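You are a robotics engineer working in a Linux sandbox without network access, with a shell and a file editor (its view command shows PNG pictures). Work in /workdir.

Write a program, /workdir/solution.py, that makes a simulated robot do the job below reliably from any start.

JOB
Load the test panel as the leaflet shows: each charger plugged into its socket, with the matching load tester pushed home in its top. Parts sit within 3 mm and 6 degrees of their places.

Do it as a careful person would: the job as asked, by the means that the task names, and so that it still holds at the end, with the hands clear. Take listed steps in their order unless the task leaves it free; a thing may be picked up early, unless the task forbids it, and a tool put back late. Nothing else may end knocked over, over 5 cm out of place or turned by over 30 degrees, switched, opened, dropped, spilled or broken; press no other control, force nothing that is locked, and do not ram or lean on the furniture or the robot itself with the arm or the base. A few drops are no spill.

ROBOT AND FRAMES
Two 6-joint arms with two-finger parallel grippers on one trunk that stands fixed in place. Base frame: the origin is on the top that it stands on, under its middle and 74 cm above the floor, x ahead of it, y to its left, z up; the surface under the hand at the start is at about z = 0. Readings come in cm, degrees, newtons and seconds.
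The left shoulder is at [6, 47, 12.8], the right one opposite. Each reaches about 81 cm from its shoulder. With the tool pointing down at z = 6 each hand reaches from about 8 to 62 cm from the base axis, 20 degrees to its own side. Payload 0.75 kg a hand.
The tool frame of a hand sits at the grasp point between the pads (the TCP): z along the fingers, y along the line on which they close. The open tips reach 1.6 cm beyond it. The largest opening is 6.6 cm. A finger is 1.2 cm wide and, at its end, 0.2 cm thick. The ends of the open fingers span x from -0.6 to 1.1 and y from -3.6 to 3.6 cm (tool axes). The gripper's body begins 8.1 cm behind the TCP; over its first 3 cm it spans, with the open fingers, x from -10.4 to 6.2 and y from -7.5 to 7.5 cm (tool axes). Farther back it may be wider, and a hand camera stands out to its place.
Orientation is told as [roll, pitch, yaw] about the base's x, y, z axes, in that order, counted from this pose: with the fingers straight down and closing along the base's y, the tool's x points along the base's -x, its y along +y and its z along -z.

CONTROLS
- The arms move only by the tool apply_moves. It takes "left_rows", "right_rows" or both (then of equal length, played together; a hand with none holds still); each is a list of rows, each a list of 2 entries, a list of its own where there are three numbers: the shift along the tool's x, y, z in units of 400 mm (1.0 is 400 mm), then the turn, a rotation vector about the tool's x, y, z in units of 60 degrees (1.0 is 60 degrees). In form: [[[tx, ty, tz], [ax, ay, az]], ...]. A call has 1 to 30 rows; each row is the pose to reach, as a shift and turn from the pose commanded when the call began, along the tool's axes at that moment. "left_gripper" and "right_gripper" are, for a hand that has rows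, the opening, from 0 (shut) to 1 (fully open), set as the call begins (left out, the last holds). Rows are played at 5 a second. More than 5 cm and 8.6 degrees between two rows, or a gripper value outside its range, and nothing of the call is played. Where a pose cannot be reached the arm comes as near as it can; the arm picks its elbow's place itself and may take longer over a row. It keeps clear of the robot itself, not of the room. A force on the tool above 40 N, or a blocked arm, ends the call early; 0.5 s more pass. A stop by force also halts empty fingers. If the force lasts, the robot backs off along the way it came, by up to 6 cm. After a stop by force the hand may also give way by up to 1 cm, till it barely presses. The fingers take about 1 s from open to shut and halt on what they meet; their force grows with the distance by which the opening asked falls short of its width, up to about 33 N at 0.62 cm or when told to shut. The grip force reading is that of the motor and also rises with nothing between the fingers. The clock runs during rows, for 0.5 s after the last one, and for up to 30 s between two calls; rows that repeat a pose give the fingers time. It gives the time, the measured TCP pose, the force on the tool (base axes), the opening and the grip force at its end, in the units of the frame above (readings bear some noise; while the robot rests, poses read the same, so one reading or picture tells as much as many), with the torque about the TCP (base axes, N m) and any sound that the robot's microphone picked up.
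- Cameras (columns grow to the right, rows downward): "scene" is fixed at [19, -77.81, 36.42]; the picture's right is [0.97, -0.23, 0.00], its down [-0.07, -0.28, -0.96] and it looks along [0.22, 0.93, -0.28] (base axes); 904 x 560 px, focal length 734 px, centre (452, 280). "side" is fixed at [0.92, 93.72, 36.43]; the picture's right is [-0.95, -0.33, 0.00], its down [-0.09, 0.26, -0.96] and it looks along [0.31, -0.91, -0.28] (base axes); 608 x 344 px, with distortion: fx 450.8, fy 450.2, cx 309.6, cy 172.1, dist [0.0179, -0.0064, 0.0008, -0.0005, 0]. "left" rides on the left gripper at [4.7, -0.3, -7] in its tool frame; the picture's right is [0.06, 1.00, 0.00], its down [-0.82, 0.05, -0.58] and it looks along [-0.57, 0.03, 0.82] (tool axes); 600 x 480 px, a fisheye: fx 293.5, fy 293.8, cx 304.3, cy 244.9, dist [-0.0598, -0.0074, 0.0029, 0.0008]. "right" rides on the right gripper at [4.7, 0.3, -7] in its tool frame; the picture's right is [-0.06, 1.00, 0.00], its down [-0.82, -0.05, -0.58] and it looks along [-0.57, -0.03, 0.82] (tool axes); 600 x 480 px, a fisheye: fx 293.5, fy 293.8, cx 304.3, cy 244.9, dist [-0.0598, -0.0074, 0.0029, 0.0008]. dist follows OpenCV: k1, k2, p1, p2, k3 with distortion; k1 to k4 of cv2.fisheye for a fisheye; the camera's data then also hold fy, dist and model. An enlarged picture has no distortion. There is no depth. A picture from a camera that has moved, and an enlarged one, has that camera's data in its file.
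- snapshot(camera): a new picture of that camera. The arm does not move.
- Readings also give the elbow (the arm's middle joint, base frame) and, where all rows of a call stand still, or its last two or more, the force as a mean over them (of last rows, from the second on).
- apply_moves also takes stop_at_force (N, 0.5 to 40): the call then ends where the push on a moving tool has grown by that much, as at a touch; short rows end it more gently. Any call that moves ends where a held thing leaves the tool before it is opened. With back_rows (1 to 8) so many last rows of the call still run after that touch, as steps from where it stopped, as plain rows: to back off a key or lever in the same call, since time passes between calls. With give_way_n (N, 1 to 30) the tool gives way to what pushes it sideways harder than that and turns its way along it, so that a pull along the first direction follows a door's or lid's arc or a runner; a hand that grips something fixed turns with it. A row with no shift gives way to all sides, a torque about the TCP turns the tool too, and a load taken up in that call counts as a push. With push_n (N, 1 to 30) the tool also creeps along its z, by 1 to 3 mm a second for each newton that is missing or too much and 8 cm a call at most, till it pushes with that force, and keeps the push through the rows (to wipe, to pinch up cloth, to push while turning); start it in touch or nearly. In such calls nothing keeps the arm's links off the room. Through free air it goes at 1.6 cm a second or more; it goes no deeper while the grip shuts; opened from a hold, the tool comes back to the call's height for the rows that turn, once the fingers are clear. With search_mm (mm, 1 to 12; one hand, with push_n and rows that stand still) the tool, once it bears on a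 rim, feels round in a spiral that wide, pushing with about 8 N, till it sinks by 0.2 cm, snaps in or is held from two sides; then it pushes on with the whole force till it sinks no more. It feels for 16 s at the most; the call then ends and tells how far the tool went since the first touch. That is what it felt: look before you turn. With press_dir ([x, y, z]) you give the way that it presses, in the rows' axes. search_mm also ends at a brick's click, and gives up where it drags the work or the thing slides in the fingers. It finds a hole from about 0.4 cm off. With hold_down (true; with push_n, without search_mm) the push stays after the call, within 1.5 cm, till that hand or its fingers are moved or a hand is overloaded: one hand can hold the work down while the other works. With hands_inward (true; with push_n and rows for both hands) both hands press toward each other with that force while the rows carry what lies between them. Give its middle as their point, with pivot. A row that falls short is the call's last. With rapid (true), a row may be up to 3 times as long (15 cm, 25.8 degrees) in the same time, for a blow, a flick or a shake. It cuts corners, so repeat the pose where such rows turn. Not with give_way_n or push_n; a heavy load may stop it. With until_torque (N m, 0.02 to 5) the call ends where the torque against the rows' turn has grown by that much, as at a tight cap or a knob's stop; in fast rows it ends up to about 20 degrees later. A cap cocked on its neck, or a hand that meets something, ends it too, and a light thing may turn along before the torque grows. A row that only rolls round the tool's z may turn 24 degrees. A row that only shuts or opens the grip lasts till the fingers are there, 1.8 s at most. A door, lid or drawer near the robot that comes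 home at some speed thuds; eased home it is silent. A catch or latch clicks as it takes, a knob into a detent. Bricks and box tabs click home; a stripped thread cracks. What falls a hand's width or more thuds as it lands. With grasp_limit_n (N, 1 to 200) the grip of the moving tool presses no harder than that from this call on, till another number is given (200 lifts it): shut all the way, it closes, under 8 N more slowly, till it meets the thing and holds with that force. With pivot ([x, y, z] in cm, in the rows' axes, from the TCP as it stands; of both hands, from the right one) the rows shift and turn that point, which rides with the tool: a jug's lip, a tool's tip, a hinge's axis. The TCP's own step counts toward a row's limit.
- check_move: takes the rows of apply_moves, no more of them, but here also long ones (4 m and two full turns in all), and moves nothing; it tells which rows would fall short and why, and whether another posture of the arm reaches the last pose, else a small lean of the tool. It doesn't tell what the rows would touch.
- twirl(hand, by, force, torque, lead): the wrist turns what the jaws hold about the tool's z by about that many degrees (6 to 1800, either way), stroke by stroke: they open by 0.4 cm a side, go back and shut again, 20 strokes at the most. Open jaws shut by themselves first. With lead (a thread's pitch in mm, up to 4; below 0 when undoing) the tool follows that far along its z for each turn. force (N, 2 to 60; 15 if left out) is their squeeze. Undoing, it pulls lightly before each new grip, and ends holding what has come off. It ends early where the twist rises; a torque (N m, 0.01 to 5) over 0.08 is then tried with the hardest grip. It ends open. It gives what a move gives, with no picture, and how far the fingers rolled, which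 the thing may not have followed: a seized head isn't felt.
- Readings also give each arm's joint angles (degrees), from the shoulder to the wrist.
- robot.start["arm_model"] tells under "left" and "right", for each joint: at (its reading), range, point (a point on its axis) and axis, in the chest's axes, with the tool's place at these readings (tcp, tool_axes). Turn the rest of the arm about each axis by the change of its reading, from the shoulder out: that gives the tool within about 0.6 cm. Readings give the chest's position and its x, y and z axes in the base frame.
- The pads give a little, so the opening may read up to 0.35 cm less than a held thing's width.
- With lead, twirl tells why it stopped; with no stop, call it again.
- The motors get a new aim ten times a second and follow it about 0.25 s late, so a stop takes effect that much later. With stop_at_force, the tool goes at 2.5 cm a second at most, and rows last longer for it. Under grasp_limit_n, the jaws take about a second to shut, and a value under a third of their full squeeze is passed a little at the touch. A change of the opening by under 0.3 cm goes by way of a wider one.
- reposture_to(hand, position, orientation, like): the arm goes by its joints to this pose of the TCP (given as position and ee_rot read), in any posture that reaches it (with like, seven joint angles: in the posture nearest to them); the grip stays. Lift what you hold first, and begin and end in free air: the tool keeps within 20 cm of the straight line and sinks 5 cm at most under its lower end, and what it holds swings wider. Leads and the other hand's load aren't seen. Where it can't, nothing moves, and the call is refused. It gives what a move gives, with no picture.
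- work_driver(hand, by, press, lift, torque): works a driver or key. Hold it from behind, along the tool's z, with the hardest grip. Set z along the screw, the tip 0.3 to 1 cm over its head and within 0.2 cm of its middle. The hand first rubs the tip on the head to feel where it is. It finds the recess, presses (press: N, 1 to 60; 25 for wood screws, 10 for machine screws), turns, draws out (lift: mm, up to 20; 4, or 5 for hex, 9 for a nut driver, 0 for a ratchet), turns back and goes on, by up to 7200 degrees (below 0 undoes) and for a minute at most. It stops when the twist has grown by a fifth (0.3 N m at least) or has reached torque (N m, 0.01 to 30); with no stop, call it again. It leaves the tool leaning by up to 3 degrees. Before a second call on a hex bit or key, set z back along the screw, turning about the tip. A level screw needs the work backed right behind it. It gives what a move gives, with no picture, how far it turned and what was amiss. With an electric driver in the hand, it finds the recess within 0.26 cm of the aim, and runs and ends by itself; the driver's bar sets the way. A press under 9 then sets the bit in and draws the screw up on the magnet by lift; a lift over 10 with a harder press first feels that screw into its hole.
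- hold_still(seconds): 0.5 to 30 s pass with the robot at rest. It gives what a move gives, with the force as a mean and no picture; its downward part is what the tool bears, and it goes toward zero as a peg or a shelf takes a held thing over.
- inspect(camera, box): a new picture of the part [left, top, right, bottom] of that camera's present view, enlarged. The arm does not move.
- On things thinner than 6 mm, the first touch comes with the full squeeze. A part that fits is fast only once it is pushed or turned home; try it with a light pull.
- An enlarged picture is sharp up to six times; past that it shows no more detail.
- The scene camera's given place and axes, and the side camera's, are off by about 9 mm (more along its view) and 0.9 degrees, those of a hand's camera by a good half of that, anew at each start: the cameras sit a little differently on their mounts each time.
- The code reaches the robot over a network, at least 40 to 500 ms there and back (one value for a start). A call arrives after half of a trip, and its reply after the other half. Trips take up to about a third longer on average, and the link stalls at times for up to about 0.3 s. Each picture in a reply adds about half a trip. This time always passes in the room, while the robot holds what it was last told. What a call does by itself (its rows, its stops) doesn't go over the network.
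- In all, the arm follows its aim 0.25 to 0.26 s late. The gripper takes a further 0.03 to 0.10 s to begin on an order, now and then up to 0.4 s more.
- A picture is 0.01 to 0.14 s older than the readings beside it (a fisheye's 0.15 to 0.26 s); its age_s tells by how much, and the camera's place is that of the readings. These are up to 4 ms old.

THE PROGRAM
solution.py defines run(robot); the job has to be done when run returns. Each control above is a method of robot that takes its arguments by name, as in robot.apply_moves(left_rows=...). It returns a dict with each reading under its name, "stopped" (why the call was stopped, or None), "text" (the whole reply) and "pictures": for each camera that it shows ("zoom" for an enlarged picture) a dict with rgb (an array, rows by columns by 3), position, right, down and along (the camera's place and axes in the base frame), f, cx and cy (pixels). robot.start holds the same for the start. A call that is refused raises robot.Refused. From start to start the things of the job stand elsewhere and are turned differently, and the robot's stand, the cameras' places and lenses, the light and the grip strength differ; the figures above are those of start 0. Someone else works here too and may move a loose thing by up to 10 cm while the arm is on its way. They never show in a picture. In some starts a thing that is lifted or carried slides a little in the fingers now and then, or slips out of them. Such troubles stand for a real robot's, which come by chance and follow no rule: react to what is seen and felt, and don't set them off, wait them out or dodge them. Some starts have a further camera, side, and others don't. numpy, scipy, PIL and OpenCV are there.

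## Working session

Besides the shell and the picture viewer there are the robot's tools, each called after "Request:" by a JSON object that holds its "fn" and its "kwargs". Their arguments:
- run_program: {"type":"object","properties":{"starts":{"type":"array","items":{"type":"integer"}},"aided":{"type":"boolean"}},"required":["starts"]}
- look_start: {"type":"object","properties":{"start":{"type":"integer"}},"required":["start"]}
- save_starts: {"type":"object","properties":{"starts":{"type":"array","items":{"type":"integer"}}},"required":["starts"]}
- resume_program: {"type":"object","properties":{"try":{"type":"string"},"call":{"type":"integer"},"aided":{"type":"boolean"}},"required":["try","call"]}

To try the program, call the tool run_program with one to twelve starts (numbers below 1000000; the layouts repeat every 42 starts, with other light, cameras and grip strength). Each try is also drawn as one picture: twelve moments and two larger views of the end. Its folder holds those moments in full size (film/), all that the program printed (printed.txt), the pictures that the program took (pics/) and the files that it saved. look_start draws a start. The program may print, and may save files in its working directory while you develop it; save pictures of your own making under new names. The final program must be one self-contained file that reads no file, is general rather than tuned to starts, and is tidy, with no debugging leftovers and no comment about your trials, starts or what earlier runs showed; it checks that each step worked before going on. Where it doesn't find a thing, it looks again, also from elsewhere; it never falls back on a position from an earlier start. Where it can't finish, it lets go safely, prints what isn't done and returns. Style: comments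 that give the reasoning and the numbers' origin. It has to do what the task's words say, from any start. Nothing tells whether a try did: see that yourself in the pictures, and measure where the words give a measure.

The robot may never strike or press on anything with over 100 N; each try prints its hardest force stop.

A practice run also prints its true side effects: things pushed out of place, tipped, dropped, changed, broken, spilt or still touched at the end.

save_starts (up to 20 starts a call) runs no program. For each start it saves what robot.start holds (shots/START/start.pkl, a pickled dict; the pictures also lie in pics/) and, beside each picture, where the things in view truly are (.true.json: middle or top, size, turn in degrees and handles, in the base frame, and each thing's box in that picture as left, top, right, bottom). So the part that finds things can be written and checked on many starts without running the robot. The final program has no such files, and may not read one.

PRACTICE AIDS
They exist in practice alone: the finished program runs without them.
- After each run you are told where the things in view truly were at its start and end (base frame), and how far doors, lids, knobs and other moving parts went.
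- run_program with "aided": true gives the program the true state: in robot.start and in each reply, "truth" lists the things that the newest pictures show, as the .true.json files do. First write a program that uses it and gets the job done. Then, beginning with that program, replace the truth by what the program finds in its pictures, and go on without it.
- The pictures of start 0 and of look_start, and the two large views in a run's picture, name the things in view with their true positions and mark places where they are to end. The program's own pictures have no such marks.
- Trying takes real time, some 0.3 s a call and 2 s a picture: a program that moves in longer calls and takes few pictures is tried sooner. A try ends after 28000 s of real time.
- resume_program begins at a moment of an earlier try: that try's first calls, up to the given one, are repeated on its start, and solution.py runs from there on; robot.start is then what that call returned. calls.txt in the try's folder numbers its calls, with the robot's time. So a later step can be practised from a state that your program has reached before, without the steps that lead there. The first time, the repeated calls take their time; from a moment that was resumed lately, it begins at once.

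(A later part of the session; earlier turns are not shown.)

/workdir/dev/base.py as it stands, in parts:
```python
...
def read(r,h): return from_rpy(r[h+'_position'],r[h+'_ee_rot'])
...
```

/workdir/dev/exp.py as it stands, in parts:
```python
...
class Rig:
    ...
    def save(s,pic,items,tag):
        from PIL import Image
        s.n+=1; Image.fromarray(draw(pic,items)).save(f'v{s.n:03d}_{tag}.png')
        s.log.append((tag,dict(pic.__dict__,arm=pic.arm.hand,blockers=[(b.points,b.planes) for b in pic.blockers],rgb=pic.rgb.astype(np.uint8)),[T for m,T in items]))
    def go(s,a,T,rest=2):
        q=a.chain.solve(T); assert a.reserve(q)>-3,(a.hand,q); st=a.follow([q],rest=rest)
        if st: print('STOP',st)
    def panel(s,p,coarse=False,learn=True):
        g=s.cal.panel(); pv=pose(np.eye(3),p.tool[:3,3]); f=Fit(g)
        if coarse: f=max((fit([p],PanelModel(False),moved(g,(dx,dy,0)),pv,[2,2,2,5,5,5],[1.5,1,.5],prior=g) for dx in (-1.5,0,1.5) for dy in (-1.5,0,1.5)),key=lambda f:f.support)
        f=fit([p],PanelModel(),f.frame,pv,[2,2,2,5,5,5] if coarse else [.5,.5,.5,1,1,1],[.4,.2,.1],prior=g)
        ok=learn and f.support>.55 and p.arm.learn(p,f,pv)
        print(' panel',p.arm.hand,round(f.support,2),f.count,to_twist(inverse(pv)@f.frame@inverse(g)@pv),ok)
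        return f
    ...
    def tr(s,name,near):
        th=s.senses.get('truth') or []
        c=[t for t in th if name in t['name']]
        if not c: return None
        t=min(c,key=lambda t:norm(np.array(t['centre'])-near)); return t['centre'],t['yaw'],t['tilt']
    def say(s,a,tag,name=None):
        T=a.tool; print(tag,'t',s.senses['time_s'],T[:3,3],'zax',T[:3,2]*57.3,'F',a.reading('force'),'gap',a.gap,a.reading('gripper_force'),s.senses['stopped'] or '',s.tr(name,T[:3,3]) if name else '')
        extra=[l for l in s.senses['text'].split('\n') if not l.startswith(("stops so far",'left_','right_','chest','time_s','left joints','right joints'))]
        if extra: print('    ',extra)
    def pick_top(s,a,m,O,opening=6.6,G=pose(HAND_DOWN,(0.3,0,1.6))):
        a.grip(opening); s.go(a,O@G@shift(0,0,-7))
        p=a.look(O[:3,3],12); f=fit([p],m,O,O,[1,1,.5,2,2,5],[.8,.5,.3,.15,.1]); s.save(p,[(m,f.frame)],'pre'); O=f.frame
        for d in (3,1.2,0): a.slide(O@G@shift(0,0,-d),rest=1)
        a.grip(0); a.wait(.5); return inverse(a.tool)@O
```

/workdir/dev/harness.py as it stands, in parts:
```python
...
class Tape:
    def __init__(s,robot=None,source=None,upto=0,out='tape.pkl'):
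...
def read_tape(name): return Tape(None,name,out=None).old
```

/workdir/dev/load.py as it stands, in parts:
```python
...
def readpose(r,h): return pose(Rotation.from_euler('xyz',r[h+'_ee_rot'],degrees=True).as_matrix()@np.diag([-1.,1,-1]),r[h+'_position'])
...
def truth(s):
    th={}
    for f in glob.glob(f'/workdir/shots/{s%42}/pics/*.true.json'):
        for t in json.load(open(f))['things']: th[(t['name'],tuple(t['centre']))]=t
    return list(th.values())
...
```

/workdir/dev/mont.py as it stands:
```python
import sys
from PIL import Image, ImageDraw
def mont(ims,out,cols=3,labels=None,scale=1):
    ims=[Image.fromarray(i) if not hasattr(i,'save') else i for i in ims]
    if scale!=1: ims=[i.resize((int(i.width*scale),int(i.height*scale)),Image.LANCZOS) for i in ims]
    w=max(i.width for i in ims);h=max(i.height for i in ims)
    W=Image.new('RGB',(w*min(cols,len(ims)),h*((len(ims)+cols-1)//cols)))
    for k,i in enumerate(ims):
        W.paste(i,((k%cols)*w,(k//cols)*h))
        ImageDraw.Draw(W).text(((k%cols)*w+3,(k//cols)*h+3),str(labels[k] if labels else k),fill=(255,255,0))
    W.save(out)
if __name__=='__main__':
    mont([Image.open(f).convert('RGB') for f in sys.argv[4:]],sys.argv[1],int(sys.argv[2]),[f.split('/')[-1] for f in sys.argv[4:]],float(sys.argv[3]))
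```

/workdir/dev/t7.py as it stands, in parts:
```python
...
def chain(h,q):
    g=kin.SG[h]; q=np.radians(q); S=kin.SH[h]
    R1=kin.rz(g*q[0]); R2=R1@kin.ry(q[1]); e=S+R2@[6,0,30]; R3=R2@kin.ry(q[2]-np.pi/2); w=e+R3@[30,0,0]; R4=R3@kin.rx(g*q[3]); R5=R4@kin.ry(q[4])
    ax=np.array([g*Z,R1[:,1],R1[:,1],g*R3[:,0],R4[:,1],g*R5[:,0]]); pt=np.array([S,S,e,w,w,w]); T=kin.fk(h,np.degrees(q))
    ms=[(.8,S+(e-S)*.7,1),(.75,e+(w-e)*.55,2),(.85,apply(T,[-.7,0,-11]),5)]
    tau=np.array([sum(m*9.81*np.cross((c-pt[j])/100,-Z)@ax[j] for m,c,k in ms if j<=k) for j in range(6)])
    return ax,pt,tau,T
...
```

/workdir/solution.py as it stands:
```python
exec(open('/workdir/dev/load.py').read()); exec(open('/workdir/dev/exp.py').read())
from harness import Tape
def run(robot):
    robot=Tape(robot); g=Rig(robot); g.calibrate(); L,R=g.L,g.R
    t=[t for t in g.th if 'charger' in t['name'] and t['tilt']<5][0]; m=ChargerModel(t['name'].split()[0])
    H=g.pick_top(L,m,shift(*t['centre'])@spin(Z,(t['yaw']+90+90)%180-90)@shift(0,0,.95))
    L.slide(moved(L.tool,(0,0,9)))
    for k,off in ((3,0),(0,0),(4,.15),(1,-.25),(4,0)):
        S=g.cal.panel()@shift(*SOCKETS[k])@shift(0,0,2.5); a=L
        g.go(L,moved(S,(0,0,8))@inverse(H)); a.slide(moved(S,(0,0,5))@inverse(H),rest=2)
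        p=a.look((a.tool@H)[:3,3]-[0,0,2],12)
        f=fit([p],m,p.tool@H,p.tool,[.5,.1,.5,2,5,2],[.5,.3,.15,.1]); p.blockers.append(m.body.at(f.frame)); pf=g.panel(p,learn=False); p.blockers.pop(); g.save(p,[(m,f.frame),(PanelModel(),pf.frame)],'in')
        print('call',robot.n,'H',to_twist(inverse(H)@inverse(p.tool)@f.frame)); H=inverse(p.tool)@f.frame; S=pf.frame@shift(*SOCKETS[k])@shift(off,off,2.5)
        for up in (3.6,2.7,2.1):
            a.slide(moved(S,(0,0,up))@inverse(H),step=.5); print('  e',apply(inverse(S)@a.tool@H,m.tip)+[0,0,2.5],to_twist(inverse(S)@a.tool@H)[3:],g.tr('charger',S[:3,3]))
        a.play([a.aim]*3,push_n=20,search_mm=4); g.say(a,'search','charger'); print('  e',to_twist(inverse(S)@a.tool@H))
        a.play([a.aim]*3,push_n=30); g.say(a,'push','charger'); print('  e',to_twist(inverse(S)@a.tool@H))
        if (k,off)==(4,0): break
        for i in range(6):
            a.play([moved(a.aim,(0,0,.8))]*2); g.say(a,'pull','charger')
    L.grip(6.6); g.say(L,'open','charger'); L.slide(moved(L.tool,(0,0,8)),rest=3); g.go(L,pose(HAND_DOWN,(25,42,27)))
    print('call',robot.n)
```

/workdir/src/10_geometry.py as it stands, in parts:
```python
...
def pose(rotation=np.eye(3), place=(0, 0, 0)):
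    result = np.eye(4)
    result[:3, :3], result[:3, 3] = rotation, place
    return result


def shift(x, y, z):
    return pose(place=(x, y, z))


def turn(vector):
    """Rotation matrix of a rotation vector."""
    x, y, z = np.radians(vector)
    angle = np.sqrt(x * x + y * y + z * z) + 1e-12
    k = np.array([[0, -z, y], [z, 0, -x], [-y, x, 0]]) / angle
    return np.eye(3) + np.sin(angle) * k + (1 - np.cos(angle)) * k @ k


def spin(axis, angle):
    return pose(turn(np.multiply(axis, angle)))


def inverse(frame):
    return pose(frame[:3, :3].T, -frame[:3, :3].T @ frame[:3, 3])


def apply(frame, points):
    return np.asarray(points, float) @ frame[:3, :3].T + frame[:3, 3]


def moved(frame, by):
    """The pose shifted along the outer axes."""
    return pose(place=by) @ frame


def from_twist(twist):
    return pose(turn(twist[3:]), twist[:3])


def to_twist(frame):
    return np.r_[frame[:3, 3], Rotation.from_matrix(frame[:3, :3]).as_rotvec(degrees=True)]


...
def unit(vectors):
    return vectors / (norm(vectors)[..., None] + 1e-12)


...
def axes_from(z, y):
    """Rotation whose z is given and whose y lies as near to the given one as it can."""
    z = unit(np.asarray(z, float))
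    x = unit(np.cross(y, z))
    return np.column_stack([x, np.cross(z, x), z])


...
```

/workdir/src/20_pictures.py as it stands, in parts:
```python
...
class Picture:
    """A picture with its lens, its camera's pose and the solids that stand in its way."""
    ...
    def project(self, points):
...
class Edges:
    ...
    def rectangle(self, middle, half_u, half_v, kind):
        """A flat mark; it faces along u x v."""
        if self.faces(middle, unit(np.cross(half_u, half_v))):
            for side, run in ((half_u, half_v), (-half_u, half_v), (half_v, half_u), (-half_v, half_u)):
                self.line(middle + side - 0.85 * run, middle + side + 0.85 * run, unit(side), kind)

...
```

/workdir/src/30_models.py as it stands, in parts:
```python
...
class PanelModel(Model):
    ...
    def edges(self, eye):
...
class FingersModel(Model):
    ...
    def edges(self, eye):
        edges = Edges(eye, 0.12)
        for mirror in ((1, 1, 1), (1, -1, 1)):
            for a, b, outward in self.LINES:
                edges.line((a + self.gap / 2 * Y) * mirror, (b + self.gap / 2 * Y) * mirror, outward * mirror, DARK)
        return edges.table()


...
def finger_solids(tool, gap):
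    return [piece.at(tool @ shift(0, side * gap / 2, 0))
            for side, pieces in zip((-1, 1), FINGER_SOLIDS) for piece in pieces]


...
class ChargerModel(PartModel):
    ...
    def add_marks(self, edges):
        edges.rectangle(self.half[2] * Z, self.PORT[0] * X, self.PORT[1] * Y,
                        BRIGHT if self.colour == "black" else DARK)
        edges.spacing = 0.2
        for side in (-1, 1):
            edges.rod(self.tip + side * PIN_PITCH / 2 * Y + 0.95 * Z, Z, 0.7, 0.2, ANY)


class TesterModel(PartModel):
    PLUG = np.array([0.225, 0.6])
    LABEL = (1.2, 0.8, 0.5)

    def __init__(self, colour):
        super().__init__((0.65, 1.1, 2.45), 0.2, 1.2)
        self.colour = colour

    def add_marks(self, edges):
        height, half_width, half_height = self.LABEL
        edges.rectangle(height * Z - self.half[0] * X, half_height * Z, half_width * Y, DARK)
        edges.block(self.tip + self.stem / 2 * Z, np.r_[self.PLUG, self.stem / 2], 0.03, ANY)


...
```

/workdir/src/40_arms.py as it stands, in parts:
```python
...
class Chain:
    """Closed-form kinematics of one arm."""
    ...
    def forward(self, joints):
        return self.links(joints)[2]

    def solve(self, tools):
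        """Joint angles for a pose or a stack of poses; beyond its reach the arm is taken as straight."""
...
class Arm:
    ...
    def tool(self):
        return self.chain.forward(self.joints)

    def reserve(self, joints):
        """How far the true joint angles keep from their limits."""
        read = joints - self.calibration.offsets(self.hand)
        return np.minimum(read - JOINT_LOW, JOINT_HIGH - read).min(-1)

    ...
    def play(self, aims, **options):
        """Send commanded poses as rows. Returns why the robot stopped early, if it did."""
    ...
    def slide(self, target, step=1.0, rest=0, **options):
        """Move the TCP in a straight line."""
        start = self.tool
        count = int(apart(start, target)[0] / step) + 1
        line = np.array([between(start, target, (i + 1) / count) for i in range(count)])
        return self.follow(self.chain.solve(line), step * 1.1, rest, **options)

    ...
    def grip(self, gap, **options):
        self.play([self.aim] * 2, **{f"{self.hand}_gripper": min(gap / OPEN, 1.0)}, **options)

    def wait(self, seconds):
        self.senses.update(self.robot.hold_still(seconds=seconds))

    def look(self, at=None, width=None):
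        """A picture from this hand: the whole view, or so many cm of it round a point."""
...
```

Request:
{"fn": "run_program", "kwargs": {"starts": [49], "aided": true}}

```text
start 49: the program ran to its end; ended at 210 s after 102 calls; force stops 0; side effects: none; picture: runs/011_start49/film.png
truly, at the start (base frame, cm): white fast charger middle [35.5, 50.8, 1.4], turned 88.0 degrees; yellow load tester middle [30.6, -25.8, 3.8], turned -90.0 degrees; black fast charger middle [5.7, 15.2, 1.4], turned -128.0 degrees; red load tester middle [30.6, -15.2, 3.8], turned -90.0 degrees; green fast charger middle [4.6, 29.3, 1.4], turned -39.0 degrees; blue load tester middle [30.6, -20.5, 3.8], turned -90.0 degrees; green fast charger middle [37.6, 22.6, 1.4], turned 161.0 degrees; blue load tester middle [23.4, -20.5, 3.8], turned -90.0 degrees; white fast charger middle [23.4, 39.7, 4.2], turned -90.0 degrees; yellow load tester middle [23.4, -25.8, 3.8], turned -90.0 degrees; black fast charger middle [48.1, 33.9, 1.4], turned 77.0 degrees; red load tester middle [23.4, -15.2, 3.8], turned -90.0 degrees; leaflet middle [53.2, 1.9, 13.3], turned -89.0 degrees
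truly, at the end (base frame, cm): white fast charger middle [35.5, 50.8, 1.4], turned 88.0 degrees; yellow load tester middle [30.6, -25.8, 3.8], turned -90.0 degrees; black fast charger middle [5.7, 15.2, 1.4], turned -128.0 degrees; red load tester middle [30.6, -15.2, 3.8], turned -90.0 degrees; green fast charger middle [4.6, 29.3, 1.4], turned -39.0 degrees; blue load tester middle [30.6, -20.5, 3.8], turned -90.0 degrees; green fast charger middle [37.6, 22.6, 1.4], turned 161.0 degrees; blue load tester middle [23.4, -20.5, 3.8], turned -90.0 degrees; white fast charger middle [18.5, 6.0, 6.6], turned -90.0 degrees; yellow load tester middle [23.4, -25.8, 3.8], turned -90.0 degrees; black fast charger middle [48.1, 33.9, 1.4], turned 77.0 degrees; red load tester middle [23.4, -15.2, 3.8], turned -90.0 degrees
, -1.1, 3.2] gap 4.3 23.0 stopped in row 3 (left hand): it sank and bears again, or is held from two sides; the commanded pose is now the measured one ([27.5, 5.9, 6.6], -90.0, 1)
     ['the left tool went since the first touch: [0.38, 0.24, -1.86]', 'heard: snap', 'stopped in row 3 (left hand): it sank and bears again, or is held from two sides; the commanded pose is now the measured one']
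  e [ 0.38  0.18 -0.04  0.67  0.5   0.28]
push t 177.9 [28.09  6.1   8.76] zax [  1.53   0.66 -57.28] F [-3.5, 7.3, 20.7] gap 4.3 23.3  ([27.5, 6.0, 6.6], -90.0, 0)
  e [ 0.37  0.23 -0.1  -0.41 -0.2   0.18]
pull t 179.2 [28.09  6.1   8.77] zax [  1.53   0.66 -57.28] F [-3.8, 4.7, 6.1] gap 4.33 22.9  ([27.5, 6.0, 6.6], -90.0, 0)
pull t 180.4 [28.1   6.08  8.78] zax [  1.36   0.98 -57.28] F [-1.0, 0.5, -3.9] gap 4.33 22.7  ([27.5, 6.0, 6.6], -90.0, 0)
pull t 181.7 [28.11  6.05  8.83] zax [  1.11   1.6  -57.27] F [1.5, -1.7, -13.0] gap 4.33 23.2  ([27.5, 6.0, 6.6], -90.0, 1)
pull t 182.9 [28.08  6.08  9.18] zax [  0.86   2.03 -57.26] F [1.7, -2.3, -14.8] gap 4.31 23.3  ([27.5, 6.0, 6.9], -90.0, 1)
pull t 184.2 [28.1   6.04  9.85] zax [  0.72   2.45 -57.24] F [2.0, -2.9, -7.4] gap 4.31 22.8  ([27.5, 6.0, 7.6], -90.0, 1)
pull t 185.4 [28.06  6.05 10.57] zax [  0.46   2.79 -57.23] F [0.5, -1.2, -0.9] gap 4.31 23.0  ([27.5, 6.0, 8.3], -90.0, 1)
     ['heard: pop']
 panel left 0.84 195 [ 0.    0.07 -0.1   0.09 -0.09 -0.  ] False
call 94 H [-0.   -0.   -0.04 -0.54 -0.16 -0.22]
  e [-0.12 -0.13  2.25] [-0.78 -0.1  -0.04] ([18.3, 5.9, 10.8], -90.0, 1)
  e [ 0.1  -0.08  0.81] [-0.11 -0.21 -0.02] ([18.5, 5.9, 9.4], -90.0, 1)
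  e [-0.03  0.04  0.22] [0.01 0.2  0.21] ([18.4, 6.0, 8.8], -90.0, 0)
search t 198.9 [18.99  6.14  8.84] zax [  1.66   0.65 -57.27] F [1.1, -1.0, 0.1] gap 4.31 22.4 stopped in row 3 (left hand): it sank and bears again, or is held from two sides; the commanded pose is now the measured one ([18.5, 6.0, 6.6], -90.0, 1)
     ['the left tool went since the first touch: [-0.01, 0.03, -1.18]', 'heard: snap', 'stopped in row 3 (left hand): it sank and bears again, or is held from two sides; the commanded pose is now the measured one']
  e [ 0.06  0.04 -0.11 -0.99 -0.42  0.05]
push t 200.3 [19.05  6.1   8.76] zax [  1.97  -0.27 -57.27] F [-2.0, 9.5, 22.5] gap 4.31 22.6  ([18.5, 6.0, 6.6], -90.0, 0)
  e [ 0.14 -0.02 -0.19 -1.91 -0.72 -0.12]
open t 202.0 [19.03  5.97  7.81] zax [  1.85   0.02 -57.27] F [-0.1, -0.5, 1.9] gap 6.62 0.0  ([18.5, 6.0, 6.6], -90.0, 0)
call 102
```

```bash
cd /workdir; grep -v "^pull\|panel" runs/011_start49/printed.txt | sed 's/stopped in row . (left hand)://g; s/the commanded pose is now the measured one//g' | cut -c1-230 | head -48
```

```text
[[ 1.66  0.55 -0.3  -4.75 -1.2   4.95 -0.7  -0.36  0.1  -0.74  0.13 -0.05]
 [ 0.6   0.59 -0.31 -1.84 -1.19 -0.71 -0.44  0.01 -0.   -0.12 -0.4  -0.67]] [23.24  6.07 -0.01  0.06]
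call 38 H [ 0.07 -0.07  0.02 -0.13 -0.34  0.04]
  e [-0.03 -0.06  1.76] [-0.14 -0.45 -0.05] ([18.4, 13.9, 10.3], -90.0, 1)
  e [-0.02 -0.02  0.78] [-0.19  0.   -0.17] ([18.4, 14.0, 9.4], -90.0, 0)
  e [-0.01  0.08  0.27] [0.1  0.1  0.05] ([18.4, 14.1, 8.8], -90.0, 1)
search t 104.7 [19.09 14.12  8.87] zax [ -0.13  -0.08 -57.3 ] F [1.2, -1.1, 0.8] gap 4.29 23.0  it sank and bears again, or is held from two sides;  ([18.5, 14.0, 6.6], -90.0, 1)
     ['the left tool went since the first touch: [-0.01, 0.02, -1.12]', 'heard: snap', ' it sank and bears again, or is held from two sides; ']
  e [ 0.04  0.01 -0.11 -0.63 -0.31  0.11]
push t 106.2 [19.16 14.11  8.79] zax [  0.48  -0.94 -57.29] F [-2.6, 11.4, 30.4] gap 4.31 23.1  ([18.5, 14.0, 6.6], -90.0, 0)
  e [ 0.13 -0.02 -0.19 -1.49 -0.92  0.07]
     ['heard: pop']
call 52 H [ 0.01 -0.    0.03 -0.53  0.62 -0.  ]
  e [ 0.   -0.14  1.79] [-0.58  0.06 -0.14] ([27.4, 13.9, 10.3], -90.0, 0)
  e [ 0.05 -0.01  0.78] [ 0.16 -0.09 -0.19] ([27.5, 14.0, 9.3], -91.0, 1)
  e [0.03 0.01 0.12] [ 0.22 -0.08  0.11] ([27.4, 14.0, 8.7], -90.0, 1)
search t 126.9 [28.11 14.12  8.83] zax [  0.71   0.64 -57.29] F [1.3, -1.1, 1.6] gap 4.3 23.4  it sank and bears again, or is held from two sides;  ([27.5, 14.0, 6.6], -90.0, 1)
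     ['the left tool went since the first touch: [0.0, 0.01, -1.16]', 'heard: snap', ' it sank and bears again, or is held from two sides; ']
  e [ 0.06  0.03 -0.08 -0.33 -0.65  0.28]
push t 128.4 [28.14 14.12  8.77] zax [  1.34  -0.13 -57.28] F [-3.8, 10.1, 26.5] gap 4.3 23.0  ([27.5, 14.0, 6.6], -90.0, 0)
  e [ 0.11  0.01 -0.14 -1.1  -1.27  0.22]
     ['heard: pop']
call 66 H [ 0.    0.   -0.06 -0.45  0.4  -0.26]
  e [-0.1  -0.11  1.69] [ 0.    0.31 -0.22] ([18.5, 6.0, 10.3], -90.0, 0)
  e [ 0.02 -0.01  0.79] [ 0.12 -0.08  0.13] ([18.6, 6.1, 9.4], -90.0, 1)
  e [0.01 0.06 0.22] [ 0.11 -0.15  0.05] ([18.6, 6.2, 8.8], -90.0, 1)
search t 149.4 [19.01  6.12  8.83] zax [  1.02   0.23 -57.29] F [0.6, -1.0, -0.3] gap 4.3 23.2  it sank and bears again, or is held from two sides;  ([18.5, 6.0, 6.6], -90.0, 1)
     ['the left tool went since the first touch: [0.01, 0.02, -1.21]', 'heard: snap', ' it sank and bears again, or is held from two sides; ']
  e [-0.09 -0.13 -0.1  -1.19 -0.45  0.1 ]
push t 150.9 [19.05  6.1   8.73] zax [  1.23  -0.69 -57.28] F [-1.0, 7.9, 22.0] gap 4.3 23.1  ([18.5, 6.0, 6.6], -90.0, 0)
  e [-0.05 -0.17 -0.21 -2.11 -0.66  0.05]
     ['heard: pop']
call 80 H [-0.   -0.    0.04  0.32  0.85  0.18]
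  e [ 0.12 -0.04  1.85] [-0.24 -0.13  0.13] ([27.3, 5.7, 10.4], -90.0, 1)
  e [0.07 0.04 0.65] [0.16 0.06 0.08] ([27.2, 5.8, 9.2], -90.0, 1)
  e [ 0.03 -0.08  0.18] [0.15 0.07 0.03] ([27.2, 5.7, 8.7], -90.0, 1)
search t 176.5 [28.12  6.02  8.82] zax [  0.83   1.73 -57.27] F [-0.2, -1.1, 3.2] gap 4.3 23.0  it sank and bears again, or is held from two sides;  ([27.5, 5.9, 6.6], -90.0, 1)
     ['the left tool went since the first touch: [0.38, 0.24, -1.86]', 'heard: snap', ' it sank and bears again, or is held from two sides; ']
  e [ 0.38  0.18 -0.04  0.67  0.5   0.28]
push t 177.9 [28.09  6.1   8.76] zax [  1.53   0.66 -57.28] F [-3.5, 7.3, 20.7] gap 4.3 23.3  ([27.5, 6.0, 6.6], -90.0, 0)
  e [ 0.37  0.23 -0.1  -0.41 -0.2   0.18]
     ['heard: pop']
call 94 H [-0.   -0.   -0.04 -0.54 -0.16 -0.22]
  e [-0.12 -0.13  2.25] [-0.78 -0.1  -0.04] ([18.3, 5.9, 10.8], -90.0, 1)
  e [ 0.1  -0.08  0.81] [-0.11 -0.21 -0.02] ([18.5, 5.9, 9.4], -90.0, 1)
  e [-0.03  0.04  0.22] [0.01 0.2  0.21] ([18.4, 6.0, 8.8], -90.0, 0)
search t 198.9 [18.99  6.14  8.84] zax [  1.66   0.65 -57.27] F [1.1, -1.0, 0.1] gap 4.31 22.4  it sank and bears again, or is held from two sides;  ([18.5, 6.0, 6.6], -90.0, 1)
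     ['the left tool went since the first touch: [-0.01, 0.03, -1.18]', 'heard: snap', ' it sank and bears again, or is held from two sides; ']
```

```bash
cd /workdir; python3 - <<'E'
s=open('solution.py').read()
s=s.replace("robot=Tape(robot)","robot=Tape(robot,'011_start49',102); import builtins; global print; print=lambda *a: robot.n>=102 and builtins.print(*a)")
s+='''    col={'white':'yellow','black':'red','green':'blue'}[m.colour]; t=min([t for t in g.th if col+' load' in t['name']],key=lambda t:t['centre'][0]); mt=TesterModel(col)
    H=g.pick_top(R,mt,shift(*t['centre'])@shift(0,0,.6),4); g.say(R,'grip','tester')
    R.slide(moved(R.tool,(0,0,8))); g.say(R,'lift','tester')
    g.go(R,pose(HAND_DOWN@turn(Z*-30),(27,-6,30))); c=(R.tool@H)[:3,3]
    for v in ((0.2,1,0),(-.5,1,.2)):
        cam=pose(axes_from(-np.array(v),-Z),c+20*unit(np.array(v)))@spin(X,-15); T=cam@inverse(L.eye)
        if L.reserve(L.chain.solve(T))<0: T=cam@spin(X,15)@spin(Z,180)@spin(X,-15)@inverse(L.eye)
        if L.reserve(L.chain.solve(T))<0: print('no'); continue
        g.go(L,T,3); p=L.look(c-[0,0,.6],8); p.blockers+=finger_solids(R.tool,R.gap); f=fit([p],mt,R.tool@H,R.tool,[1,1,1,3,3,3],[.8,.5,.3,.15,.1]); g.save(p,[(mt,f.frame)],'side')
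    g.go(L,pose(HAND_DOWN,(25,42,27))); a=R
    for n,off in enumerate(((0,0),(0,0),(.15,0),(0,.2),(-.2,-.2),(0,0))):
        C=g.cal.panel()@shift(*SOCKETS[4])@shift(0,0,2.5); S=C@shift(0,0,2.5+2.45)
        g.go(a,moved(S,(0,0,6))@inverse(H)); a.slide(moved(S,(0,0,3.6))@inverse(H),rest=2)
        p=a.look((a.tool@H)[:3,3]-[0,0,3],9)
        f=fit([p],mt,p.tool@H,p.tool,[.5,.1,.5,2,5,2],[.5,.3,.15,.1]); p.blockers.append(mt.body.at(f.frame)); cf=fit([p],m,C,C,[.3,.3,.05,.3,.3,1],[.4,.2,.1]); g.save(p,[(mt,f.frame),(m,cf.frame)],'in')
        print('call',robot.n,f.support,'H',to_twist(inverse(H)@inverse(p.tool)@f.frame),cf.support,to_twist(inverse(C)@cf.frame)); H=inverse(p.tool)@f.frame; S=cf.frame@shift(*off,4.95)
        for up in (2.6,1.9,1.4):
            a.slide(moved(S,(0,0,up))@inverse(H),step=.5)
        print('  e',apply(inverse(S)@a.tool@H,mt.tip)+[0,0,2.45],to_twist(inverse(S)@a.tool@H)[3:],g.tr('tester',S[:3,3]))
        a.play([a.aim]*3,push_n=15,search_mm=4); g.say(a,'search','tester'); print('  e',to_twist(inverse(S)@a.tool@H))
        a.play([a.aim]*3,push_n=22); g.say(a,'push','tester'); print('  e',to_twist(inverse(S)@a.tool@H))
        if n==5: break
        for i in range(4):
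            a.play([moved(a.aim,(0,0,.9))]*2); g.say(a,'pull','tester')
    a.grip(4); g.say(a,'open','tester'); a.slide(moved(a.tool,(0,0,8)),rest=3)
'''
open('solution.py','w').write(s)
s=open('dev/exp.py').read()
s=s.replace("s.senses['stopped'] or '',","(s.senses['stopped'] or '')[29:70],").replace('''"stops so far",''','''"stops so far","stopped",''')
open('dev/exp.py','w').write(s)
E
```

```text
(no output)
```

Request:
{"fn": "resume_program", "kwargs": {"try": "011_start49", "call": 102, "aided": true}}

```text
start 49: the program crashed; ended at 245 s after 15 calls; force stops 1, the hardest at 50 N; side effects: load4 is still touched; picture: runs/012_start49/film.png
truly, at the start (base frame, cm): white fast charger middle [35.5, 50.8, 1.4], turned 88.0 degrees; yellow load tester middle [30.6, -25.8, 3.8], turned -90.0 degrees; black fast charger middle [5.7, 15.2, 1.4], turned -128.0 degrees; red load tester middle [30.6, -15.2, 3.8], turned -90.0 degrees; green fast charger middle [4.6, 29.3, 1.4], turned -39.0 degrees; blue load tester middle [30.6, -20.5, 3.8], turned -90.0 degrees; green fast charger middle [37.6, 22.6, 1.4], turned 161.0 degrees; blue load tester middle [23.4, -20.5, 3.8], turned -90.0 degrees; white fast charger middle [23.4, 39.7, 4.2], turned -90.0 degrees; yellow load tester middle [23.4, -25.8, 3.8], turned -90.0 degrees; black fast charger middle [48.1, 33.9, 1.4], turned 77.0 degrees; red load tester middle [23.4, -15.2, 3.8], turned -90.0 degrees; leaflet middle [53.2, 1.9, 13.3], turned -89.0 degrees
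truly, at the end (base frame, cm): white fast charger middle [35.5, 50.8, 1.4], turned 88.0 degrees; yellow load tester middle [30.6, -25.8, 3.8], turned -90.0 degrees; black fast charger middle [5.7, 15.2, 1.4], turned -128.0 degrees; red load tester middle [30.6, -15.2, 3.8], turned -90.0 degrees; green fast charger middle [4.6, 29.3, 1.4], turned -39.0 degrees; blue load tester middle [30.6, -20.5, 3.8], turned -90.0 degrees; green fast charger middle [37.6, 22.6, 1.4], turned 161.0 degrees; blue load tester middle [23.4, -20.5, 3.8], turned -90.0 degrees; white fast charger middle [18.5, 6.0, 6.6], turned -90.0 degrees; yellow load tester middle [26.5, -6.5, 29.3], turned -61.0 degrees; black fast charger middle [48.1, 33.9, 1.4], turned 77.0 degrees; red load tester middle [23.4, -15.2, 3.8], turned -90.0 degrees; leaflet middle [53.2, 1.9, 13.3], turned -89.0 degrees
call 102
grip t 224.0 [ 24.09 -25.73   5.9 ] zax [  0.24  -0.16 -57.3 ] F [-1.0, -1.1, 5.2] gap 2.11 22.8  ([23.4, -25.8, 3.8], -90.0, 0)
lift t 226.6 [ 24.06 -25.99  12.84] zax [ -1.01  -1.2  -57.28] F [0.5, -0.8, -1.7] gap 2.11 22.9  ([23.3, -26.1, 10.7], -90.0, 2)
STOP stopped in row 20 (left hand): the force on the tool passed its limit at 50 N (the readings are from after the stop); the commanded pose is now the measured one
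Traceback (most recent call last):
  File "solution.py", line 35, in run
    g.go(a,moved(S,(0,0,6))@inverse(H)); a.slide(moved(S,(0,0,3.6))@inverse(H),rest=2)
    ~~~~^^^^^^^^^^^^^^^^^^^^^^^^^^^^^^^
  File "<string>", line 13, in go
AssertionError: ('right', array([ 76.22,  52.31,  11.31,   0.04, 116.61,  76.37]))
```

```bash
cd /workdir; ls runs/012_start49; cd runs/012_start49; python3 ../../dev/mont.py /tmp/m.png 3 0.8 $(ls v*side.png) $(ls v*pre.png | tail -1)
```

```text
calls.txt
film
film.png
pics
printed.txt
solution.py
tape.pkl
v001_pre.png
v002_in.png
v003_in.png
v004_in.png
v005_in.png
v006_in.png
v007_pre.png
v008_side.png
v009_side.png
```

View /tmp/m.png

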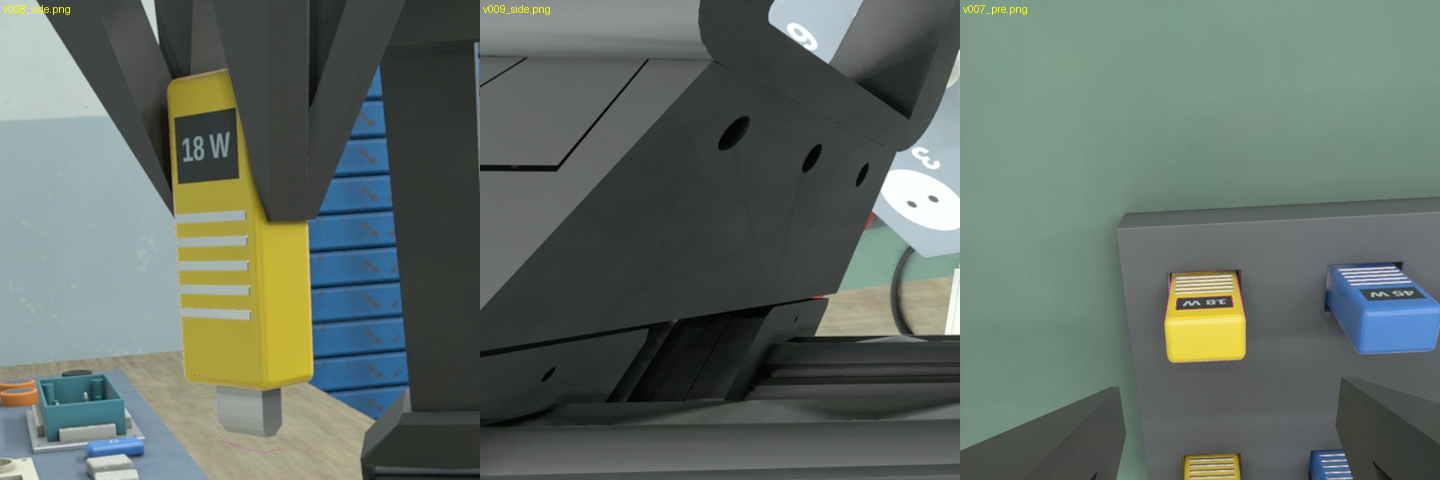

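View /workdir/runs/012_start49/film.png

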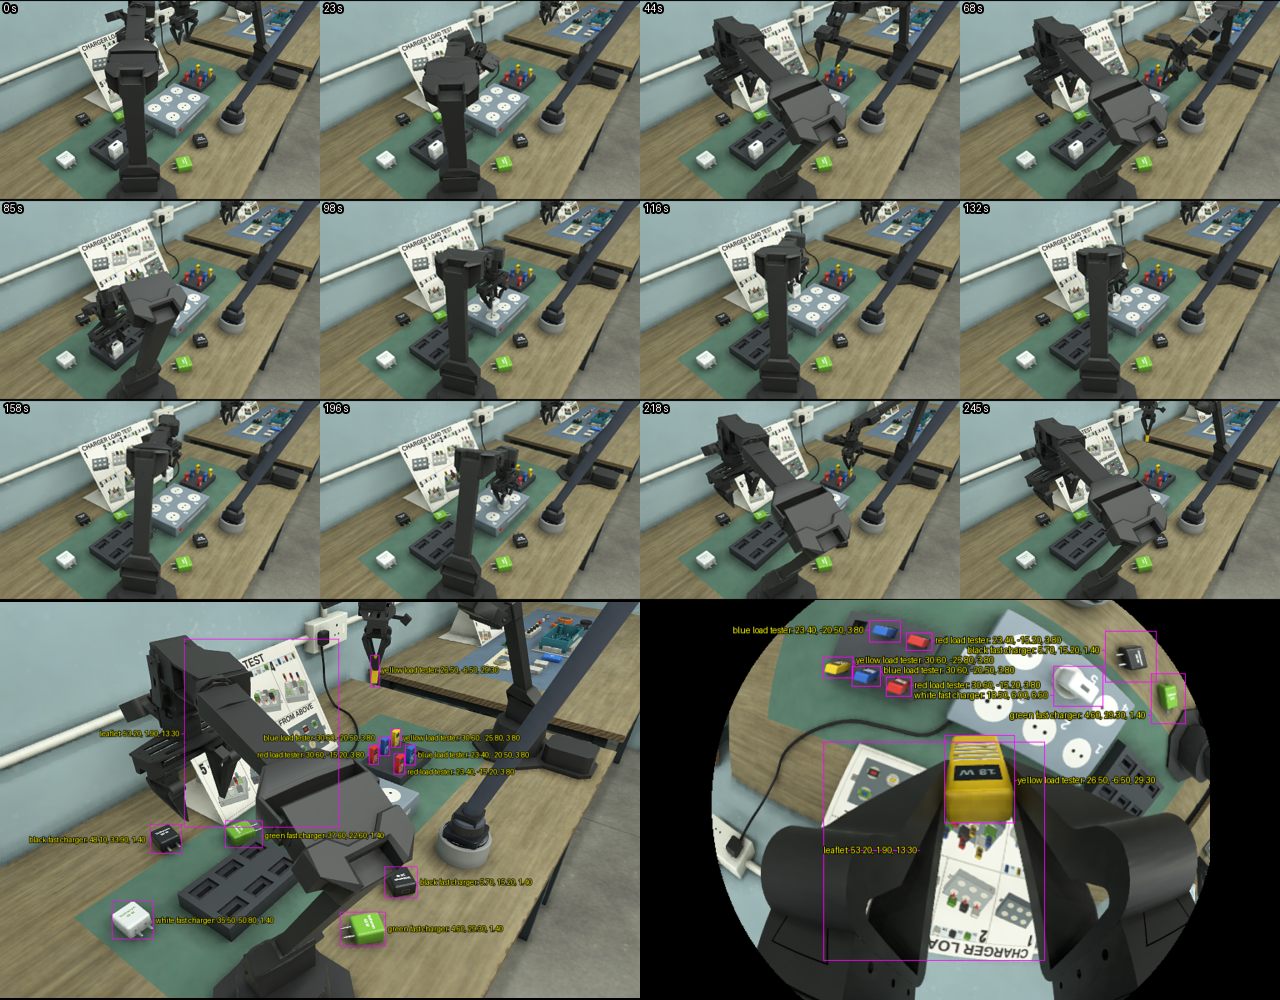

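```bash
cd /workdir; cat > dev/t9.py <<'E'
exec(open('/workdir/dev/load.py').read())
from harness import *
tp=read_tape('012_start49')
ins=[i for i,e in enumerate(tp) if e[0]=='inspect']; print(ins)
d=tp[ins[-2]][2]['pictures']['zoom']; p=Picture(d)
r=[e[2] for e in tp[:ins[-2]] if e[0]=='apply_moves'][-1]; T=readpose(r,'right'); print(T[:3,3],p.eye, r['stopped'])
from PIL import Image
Image.fromarray(d['rgb']).resize((1200,1200),Image.BICUBIC).crop((300,100,900,1200)).save('/tmp/a.png')
print(d['f'],d['cx'],d['cy'])
E
python3 dev/t9.py
```

```text
[29, 38, 52, 66, 80, 94, 105, 114, 116]
[26.65 -7.09 31.54] [31.7  14.82 30.8 ] None
1437.5 268.9 569.6
```

View /tmp/a.png

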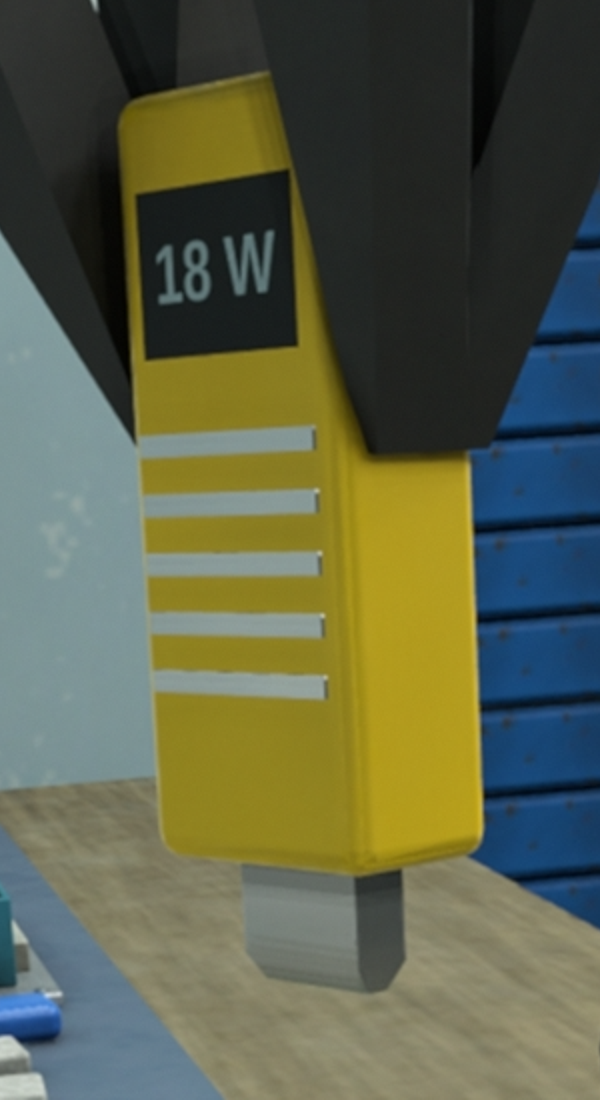

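```bash
cd /workdir; cat > dev/t9.py <<'E'
exec(open('/workdir/dev/load.py').read())
from harness import *
from scipy.optimize import least_squares
print([t for t in truth(7) if 'tester' in t['name']][0])
tp=read_tape('012_start49')
d=tp[114][2]['pictures']['zoom']; p=Picture(d)
px=lambda u,v:np.array([(u+300+.5)/2-.5,(v+100+.5)/2-.5])
# x: thickness (label at -x), y width, z up ; origin at the top
def pts(v):
    h,st,l0,l1,lw,pw,pt,b0,b1,bw,bx=v[6:]
    return [((-.65,lw,-l0),(289,169)),((-.65,-lw,-l0),(136,195)),((-.65,lw,-l1),(298,346)),((-.65,-lw,-l1),(146,360)),
      ((-.6,-1.05,-.05),(122,103)),((-.6,-1.05,-h+.05),(165,852)),((-.6,1.05,-h+.04),(360,873)),((.6,1.05,-h+.05),(480,848)),
      ((-pt,pw,-h-.5),(358,945)),((pt,pw,-h-.5),(406,940)),((-pt,-pw,-h-.5),(247,935)),((0,pw-.1,-h-st),(378,993)),
      ((-.65-bx,bw,-b0),(313,438)),((-.65-bx,bw,-b1),(324,688)),((-.65-bx,-bw,-b0),(140,447)),((-.65-bx,-bw,-b1),(155,682))]
T0=shift(26.5,-6.5,32.3)@spin(Z,29)
def res(v): 
    T=T0@from_twist(v[:6]); return np.r_[np.concatenate([p.project(apply(T,a))-px(*b) for a,b in pts(v)]),(v[6]+v[7]-6.1)*300]
r=least_squares(res,np.r_[np.zeros(6),5.1,1,.6,1.8,.8,.6,.22,2.5,4,.9,.03]); print(r.x,r.fun)
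E
python3 dev/t9.py
```

```text
{'name': 'yellow load tester', 'centre': [30.6, -25.8, 3.8], 'size': [2.2, 1.3, 6.1], 'yaw': -90.0, 'tilt': 0, 'foot_top_z': [0.7, 6.8], 'box': [10, 123, 33, 147]}
[ 3.51 -0.45  2.2   0.79 -6.69 54.74  5.33  0.78  0.51  1.7   0.54  0.64 10.69  3.26  4.5   0.44 -5.47] [  9.31   2.89   9.21  -4.13  10.46  -0.08  10.    -1.29 -23.05  10.21 -18.77  10.79  33.09  -9.23 -24.38   0.06   2.89  -5.37   1.58   0.04  -2.59   3.74  -7.96  -7.99
  -1.46  -0.87   1.07  -4.57  -0.18   0.98   0.57   4.47   2.08]
```

```bash
cd /workdir; sed -i 's/p.project(apply(T,a))/p.project(apply(T,np.multiply(a,(1,-1,1))))/; s/spin(Z,29)/spin(Z,-30-180+180)/' dev/t9.py; sed -i 's/^T0=.*/T0=shift(26.5,-6.5,32.3)@spin(Z,-61+0)/' dev/t9.py; python3 dev/t9.py
```

```text
{'name': 'yellow load tester', 'centre': [30.6, -25.8, 3.8], 'size': [2.2, 1.3, 6.1], 'yaw': -90.0, 'tilt': 0, 'foot_top_z': [0.7, 6.8], 'box': [10, 123, 33, 147]}
[        1.41         2.87         2.07         2.97         5.27       -33.58         5.32         0.78         0.53         1.71         0.53         0.56        -5.2
  -7389494.71  -3718782.79   1295852.43 -43960765.44] [  8.53   2.26   8.43  -3.74  11.37  -0.94  10.94  -1.01 -24.57  11.57 -12.69  12.16  39.14 -10.79 -25.73   3.18  -3.34  -6.04   0.77  -1.86  -9.9    4.41  -8.02  -9.18
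  -1.58  -1.51   3.36  -5.55  -0.1    1.66   3.1    5.     2.27]
```

```bash
cd /workdir; sed -i 's/^T0=.*/T0=shift(26.5,-6.5,32.3)@spin(Z,209)/' dev/t9.py; python3 dev/t9.py;  sed -i 's/np.multiply(a,(1,-1,1))/a/' dev/t9.py; python3 dev/t9.py
```

```text
{'name': 'yellow load tester', 'centre': [30.6, -25.8, 3.8], 'size': [2.2, 1.3, 6.1], 'yaw': -90.0, 'tilt': 0, 'foot_top_z': [0.7, 6.8], 'box': [10, 123, 33, 147]}
[-3.37 -0.07  2.1   4.32  0.86  4.5   5.23  0.87  0.68  1.77  0.81  0.61  0.22  2.34  3.95  0.92  0.02] [ 0.67 -0.66  0.96  0.62  0.51 -0.74  0.83  0.71 -2.3   0.71 -1.35  1.14 -2.87  2.07  3.96  2.69  0.45 -0.44  0.41 -2.38 -0.27 -3.27 -1.06 -0.56 -0.33 -0.82  0.27 -0.06
  0.3   0.88 -0.24  0.07  0.15]
{'name': 'yellow load tester', 'centre': [30.6, -25.8, 3.8], 'size': [2.2, 1.3, 6.1], 'yaw': -90.0, 'tilt': 0, 'foot_top_z': [0.7, 6.8], 'box': [10, 123, 33, 147]}
[ -3.05   0.67   2.12   3.77  -2.1  -26.4    5.36   0.74   0.61   1.69  -3.88  -0.95   0.33   2.26   3.85  -4.05   0.01] [-16.12 -14.13  -5.09  24.29  -9.23  -4.55  -1.67   8.44  35.87  -2.55  61.92  18.56 -56.16 -11.12 -39.24 -10.17 -11.83   6.92   9.92   2.73  23.02  -9.     4.28  -2.5
  -9.44   0.67   1.19  14.83   3.98   0.13   8.42 -22.99   0.47]
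```

```bash
cd /workdir; python3 - <<'E'
s=open('src/30_models.py').read()
s=s.replace("LABEL = (1.2, 0.8, 0.5)","LABEL = (1.35, 0.8, 0.55)").replace("super().__init__((0.65, 1.1, 2.45), 0.2, 1.2)","super().__init__((0.65, 1.1, 2.6), 0.2, 0.9)")
s=s.replace("""        edges.rectangle(height * Z - self.half[0] * X, half_height * Z, half_width * Y, DARK)
""","""        for side in (-1, 1):
            edges.rectangle(height * Z + side * self.half[0] * X, half_width * Y, side * half_height * Z, DARK)
""")
open('src/30_models.py','w').write(s)
E
cat > dev/t10.py <<'E'
exec(open('/workdir/dev/load.py').read())
from harness import *
def jac(ch,q):
    T=ch.forward(q); J=[]
    for j in range(6):
        d=np.zeros(6); d[j]=.01; U=ch.forward(q+d); J.append(np.r_[(U[:3,3]-T[:3,3])/100,Rotation.from_matrix(U[:3,:3]@T[:3,:3].T).as_rotvec()]/np.radians(.01))
    return np.array(J).T
for name in ('010_start7','010_start8','011_start49'):
    tp=read_tape(name); st=tp[0][2]; ch=Chain(st,'left'); aim=readpose(st,'left'); A=[];B=[]; ok=True
    for n,kw,r in tp[1:]:
        if n!='apply_moves' or 'left_rows' not in kw: continue
        row=kw['left_rows'][-1]; aim=aim@from_twist(np.r_[np.multiply(row[0],40),np.multiply(row[1],60)]); T=readpose(r,'left')
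        if r['stopped']: aim=T; ok=True; continue
        if 'push_n' in kw: ok=False
        if not ok: continue
        q=ch.solve(T); A.append(np.radians(ch.solve(aim)-q)); B.append(-jac(ch,q).T@np.r_[r['left_force'],r['left_moment']])
    A=np.array(A);B=np.array(B); print(name,len(A))
    for j in range(6): c=np.polyfit(A[:,j],B[:,j],1); print(j,c,np.corrcoef(A[:,j],B[:,j])[0,1].round(2),np.degrees(A[:,j].std()).round(2))
E
python3 dev/t10.py
```

```text
010_start7 54
0 [-8.5   0.03] -0.09 0.13
1 [ 1.63 -0.09] 0.04 0.84
2 [38.91 -0.06] 0.41 0.5
3 [11.18  0.01] 0.35 0.22
4 [10.3  0.1] 0.1 0.34
5 [-0.85  0.  ] -0.14 0.19
010_start8 54
0 [14.66  0.02] 0.21 0.17
1 [ 7.31 -0.13] 0.21 0.76
2 [40.8   0.08] 0.31 0.34
3 [-0.7   0.02] -0.02 0.18
4 [23.58 -0.06] 0.2 0.28
5 [0.95 0.01] 0.17 0.2
011_start49 20
0 [-1.96  0.02] -0.05 0.32
1 [8.1  0.12] 0.16 0.55
2 [93.18  0.32] 0.85 0.49
3 [5.57 0.01] 0.29 0.44
4 [-24.82  -0.01] -0.27 0.22
5 [-1.04 -0.  ] -0.34 0.32
```

```bash
cd /workdir; cat >> dev/exp.py <<'E'
    def pick(s,a,m,O,G,opening):
        a.grip(opening); s.go(a,O@G@shift(0,0,-7))
        p=a.look(O[:3,3],12); f=fit([p],m,O,O,[1,1,.5,2,2,5],[.8,.5,.3,.15,.1]); s.save(p,[(m,f.frame)],'pre'); print('pre',f.support,to_twist(inverse(O)@f.frame)); O=f.frame
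        for d in (3,1.2,0): a.slide(O@G@shift(0,0,-d),rest=1)
        print('at',to_twist(inverse(O@G)@a.tool)); H=inverse(a.tool)@O
        a.grip(0); a.wait(.5); print('gripped',to_twist(inverse(O@G)@a.tool)); return inverse(a.tool)@O
def grasp(closing,tilt,at):
    return pose(turn(np.multiply(closing,tilt))@axes_from(-Z,closing),at)@shift(-.3,0,-.7)
E
python3 - <<'E'
s=open('solution.py').read()
s=s[:s.index("    col={")]
s+='''    col={'white':'yellow','black':'red','green':'blue'}[m.colour]; t=min([t for t in g.th if 'red load' in t['name']],key=lambda t:t['centre'][0]); mt=TesterModel('red')
    for closing,tilt in ((X,35),(-X,-35)):
        G=grasp(closing,tilt,(0,0,.5)); O=shift(*t['centre'])@shift(0,0,.45); print(R.chain.solve(O@G),R.chain.solve(shift(18.5,6,12.6)@G),(O@G)[:3,0])
    G=grasp(X,35,(0,0,.5))
    if R.reserve(R.chain.solve(O@G))<0 or G[2,0]<0: G=grasp(-X,-35,(0,0,.5))
    g.go(R,moved(O@G,(0,0,14)))
    H=g.pick(R,mt,O,G,3.5); g.say(R,'grip','tester'); a=R
    R.slide(moved(R.tool,(0,0,15))); g.say(R,'lift','tester')
    for n,off in enumerate(((0,0),(0,0),(.15,0),(0,.2),(-.2,-.2),(0,0))):
        C=g.cal.panel()@shift(*SOCKETS[4])@shift(0,0,2.5); S=C@shift(0,0,5.1)
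        g.go(a,moved(S,(0,0,6))@inverse(H)); a.slide(moved(S,(0,0,3.6))@inverse(H),rest=2)
        p=a.look((a.tool@H)[:3,3]-[0,0,3],11)
        f=fit([p],mt,p.tool@H,p.tool,[.5,.1,.5,2,5,2],[.5,.3,.15,.1]); p.blockers.append(mt.body.at(f.frame)); cf=fit([p],m,C,C,[.3,.3,.05,.3,.3,1],[.4,.2,.1]); g.save(p,[(mt,f.frame),(m,cf.frame)],'in')
        print('call',robot.n,round(f.support,2),'H',to_twist(inverse(H)@inverse(p.tool)@f.frame),round(cf.support,2),to_twist(inverse(C)@cf.frame)); H=inverse(p.tool)@f.frame; S=cf.frame@shift(*off,5.1)
        for up in (2.3,1.6,1.1):
            a.slide(moved(S,(0,0,up))@inverse(H),step=.5)
        print('  e',apply(inverse(S)@a.tool@H,mt.tip)+[0,0,2.6],to_twist(inverse(S)@a.tool@H)[3:],g.tr('tester',S[:3,3]))
        a.play([a.aim]*3,push_n=15,search_mm=4,press_dir=(-H[:3,2]).tolist()); g.say(a,'search','tester'); print('  e',to_twist(inverse(S)@a.tool@H))
        if n==5: break
        for i in range(3):
            a.play([moved(a.aim,(0,0,1.2))]*2); g.say(a,'pull','tester')
    a.grip(3.5); g.say(a,'open','tester'); a.slide(a.tool@shift(0,0,-8),rest=3)
'''
open('solution.py','w').write(s)
E
```

```text
(no output)
```

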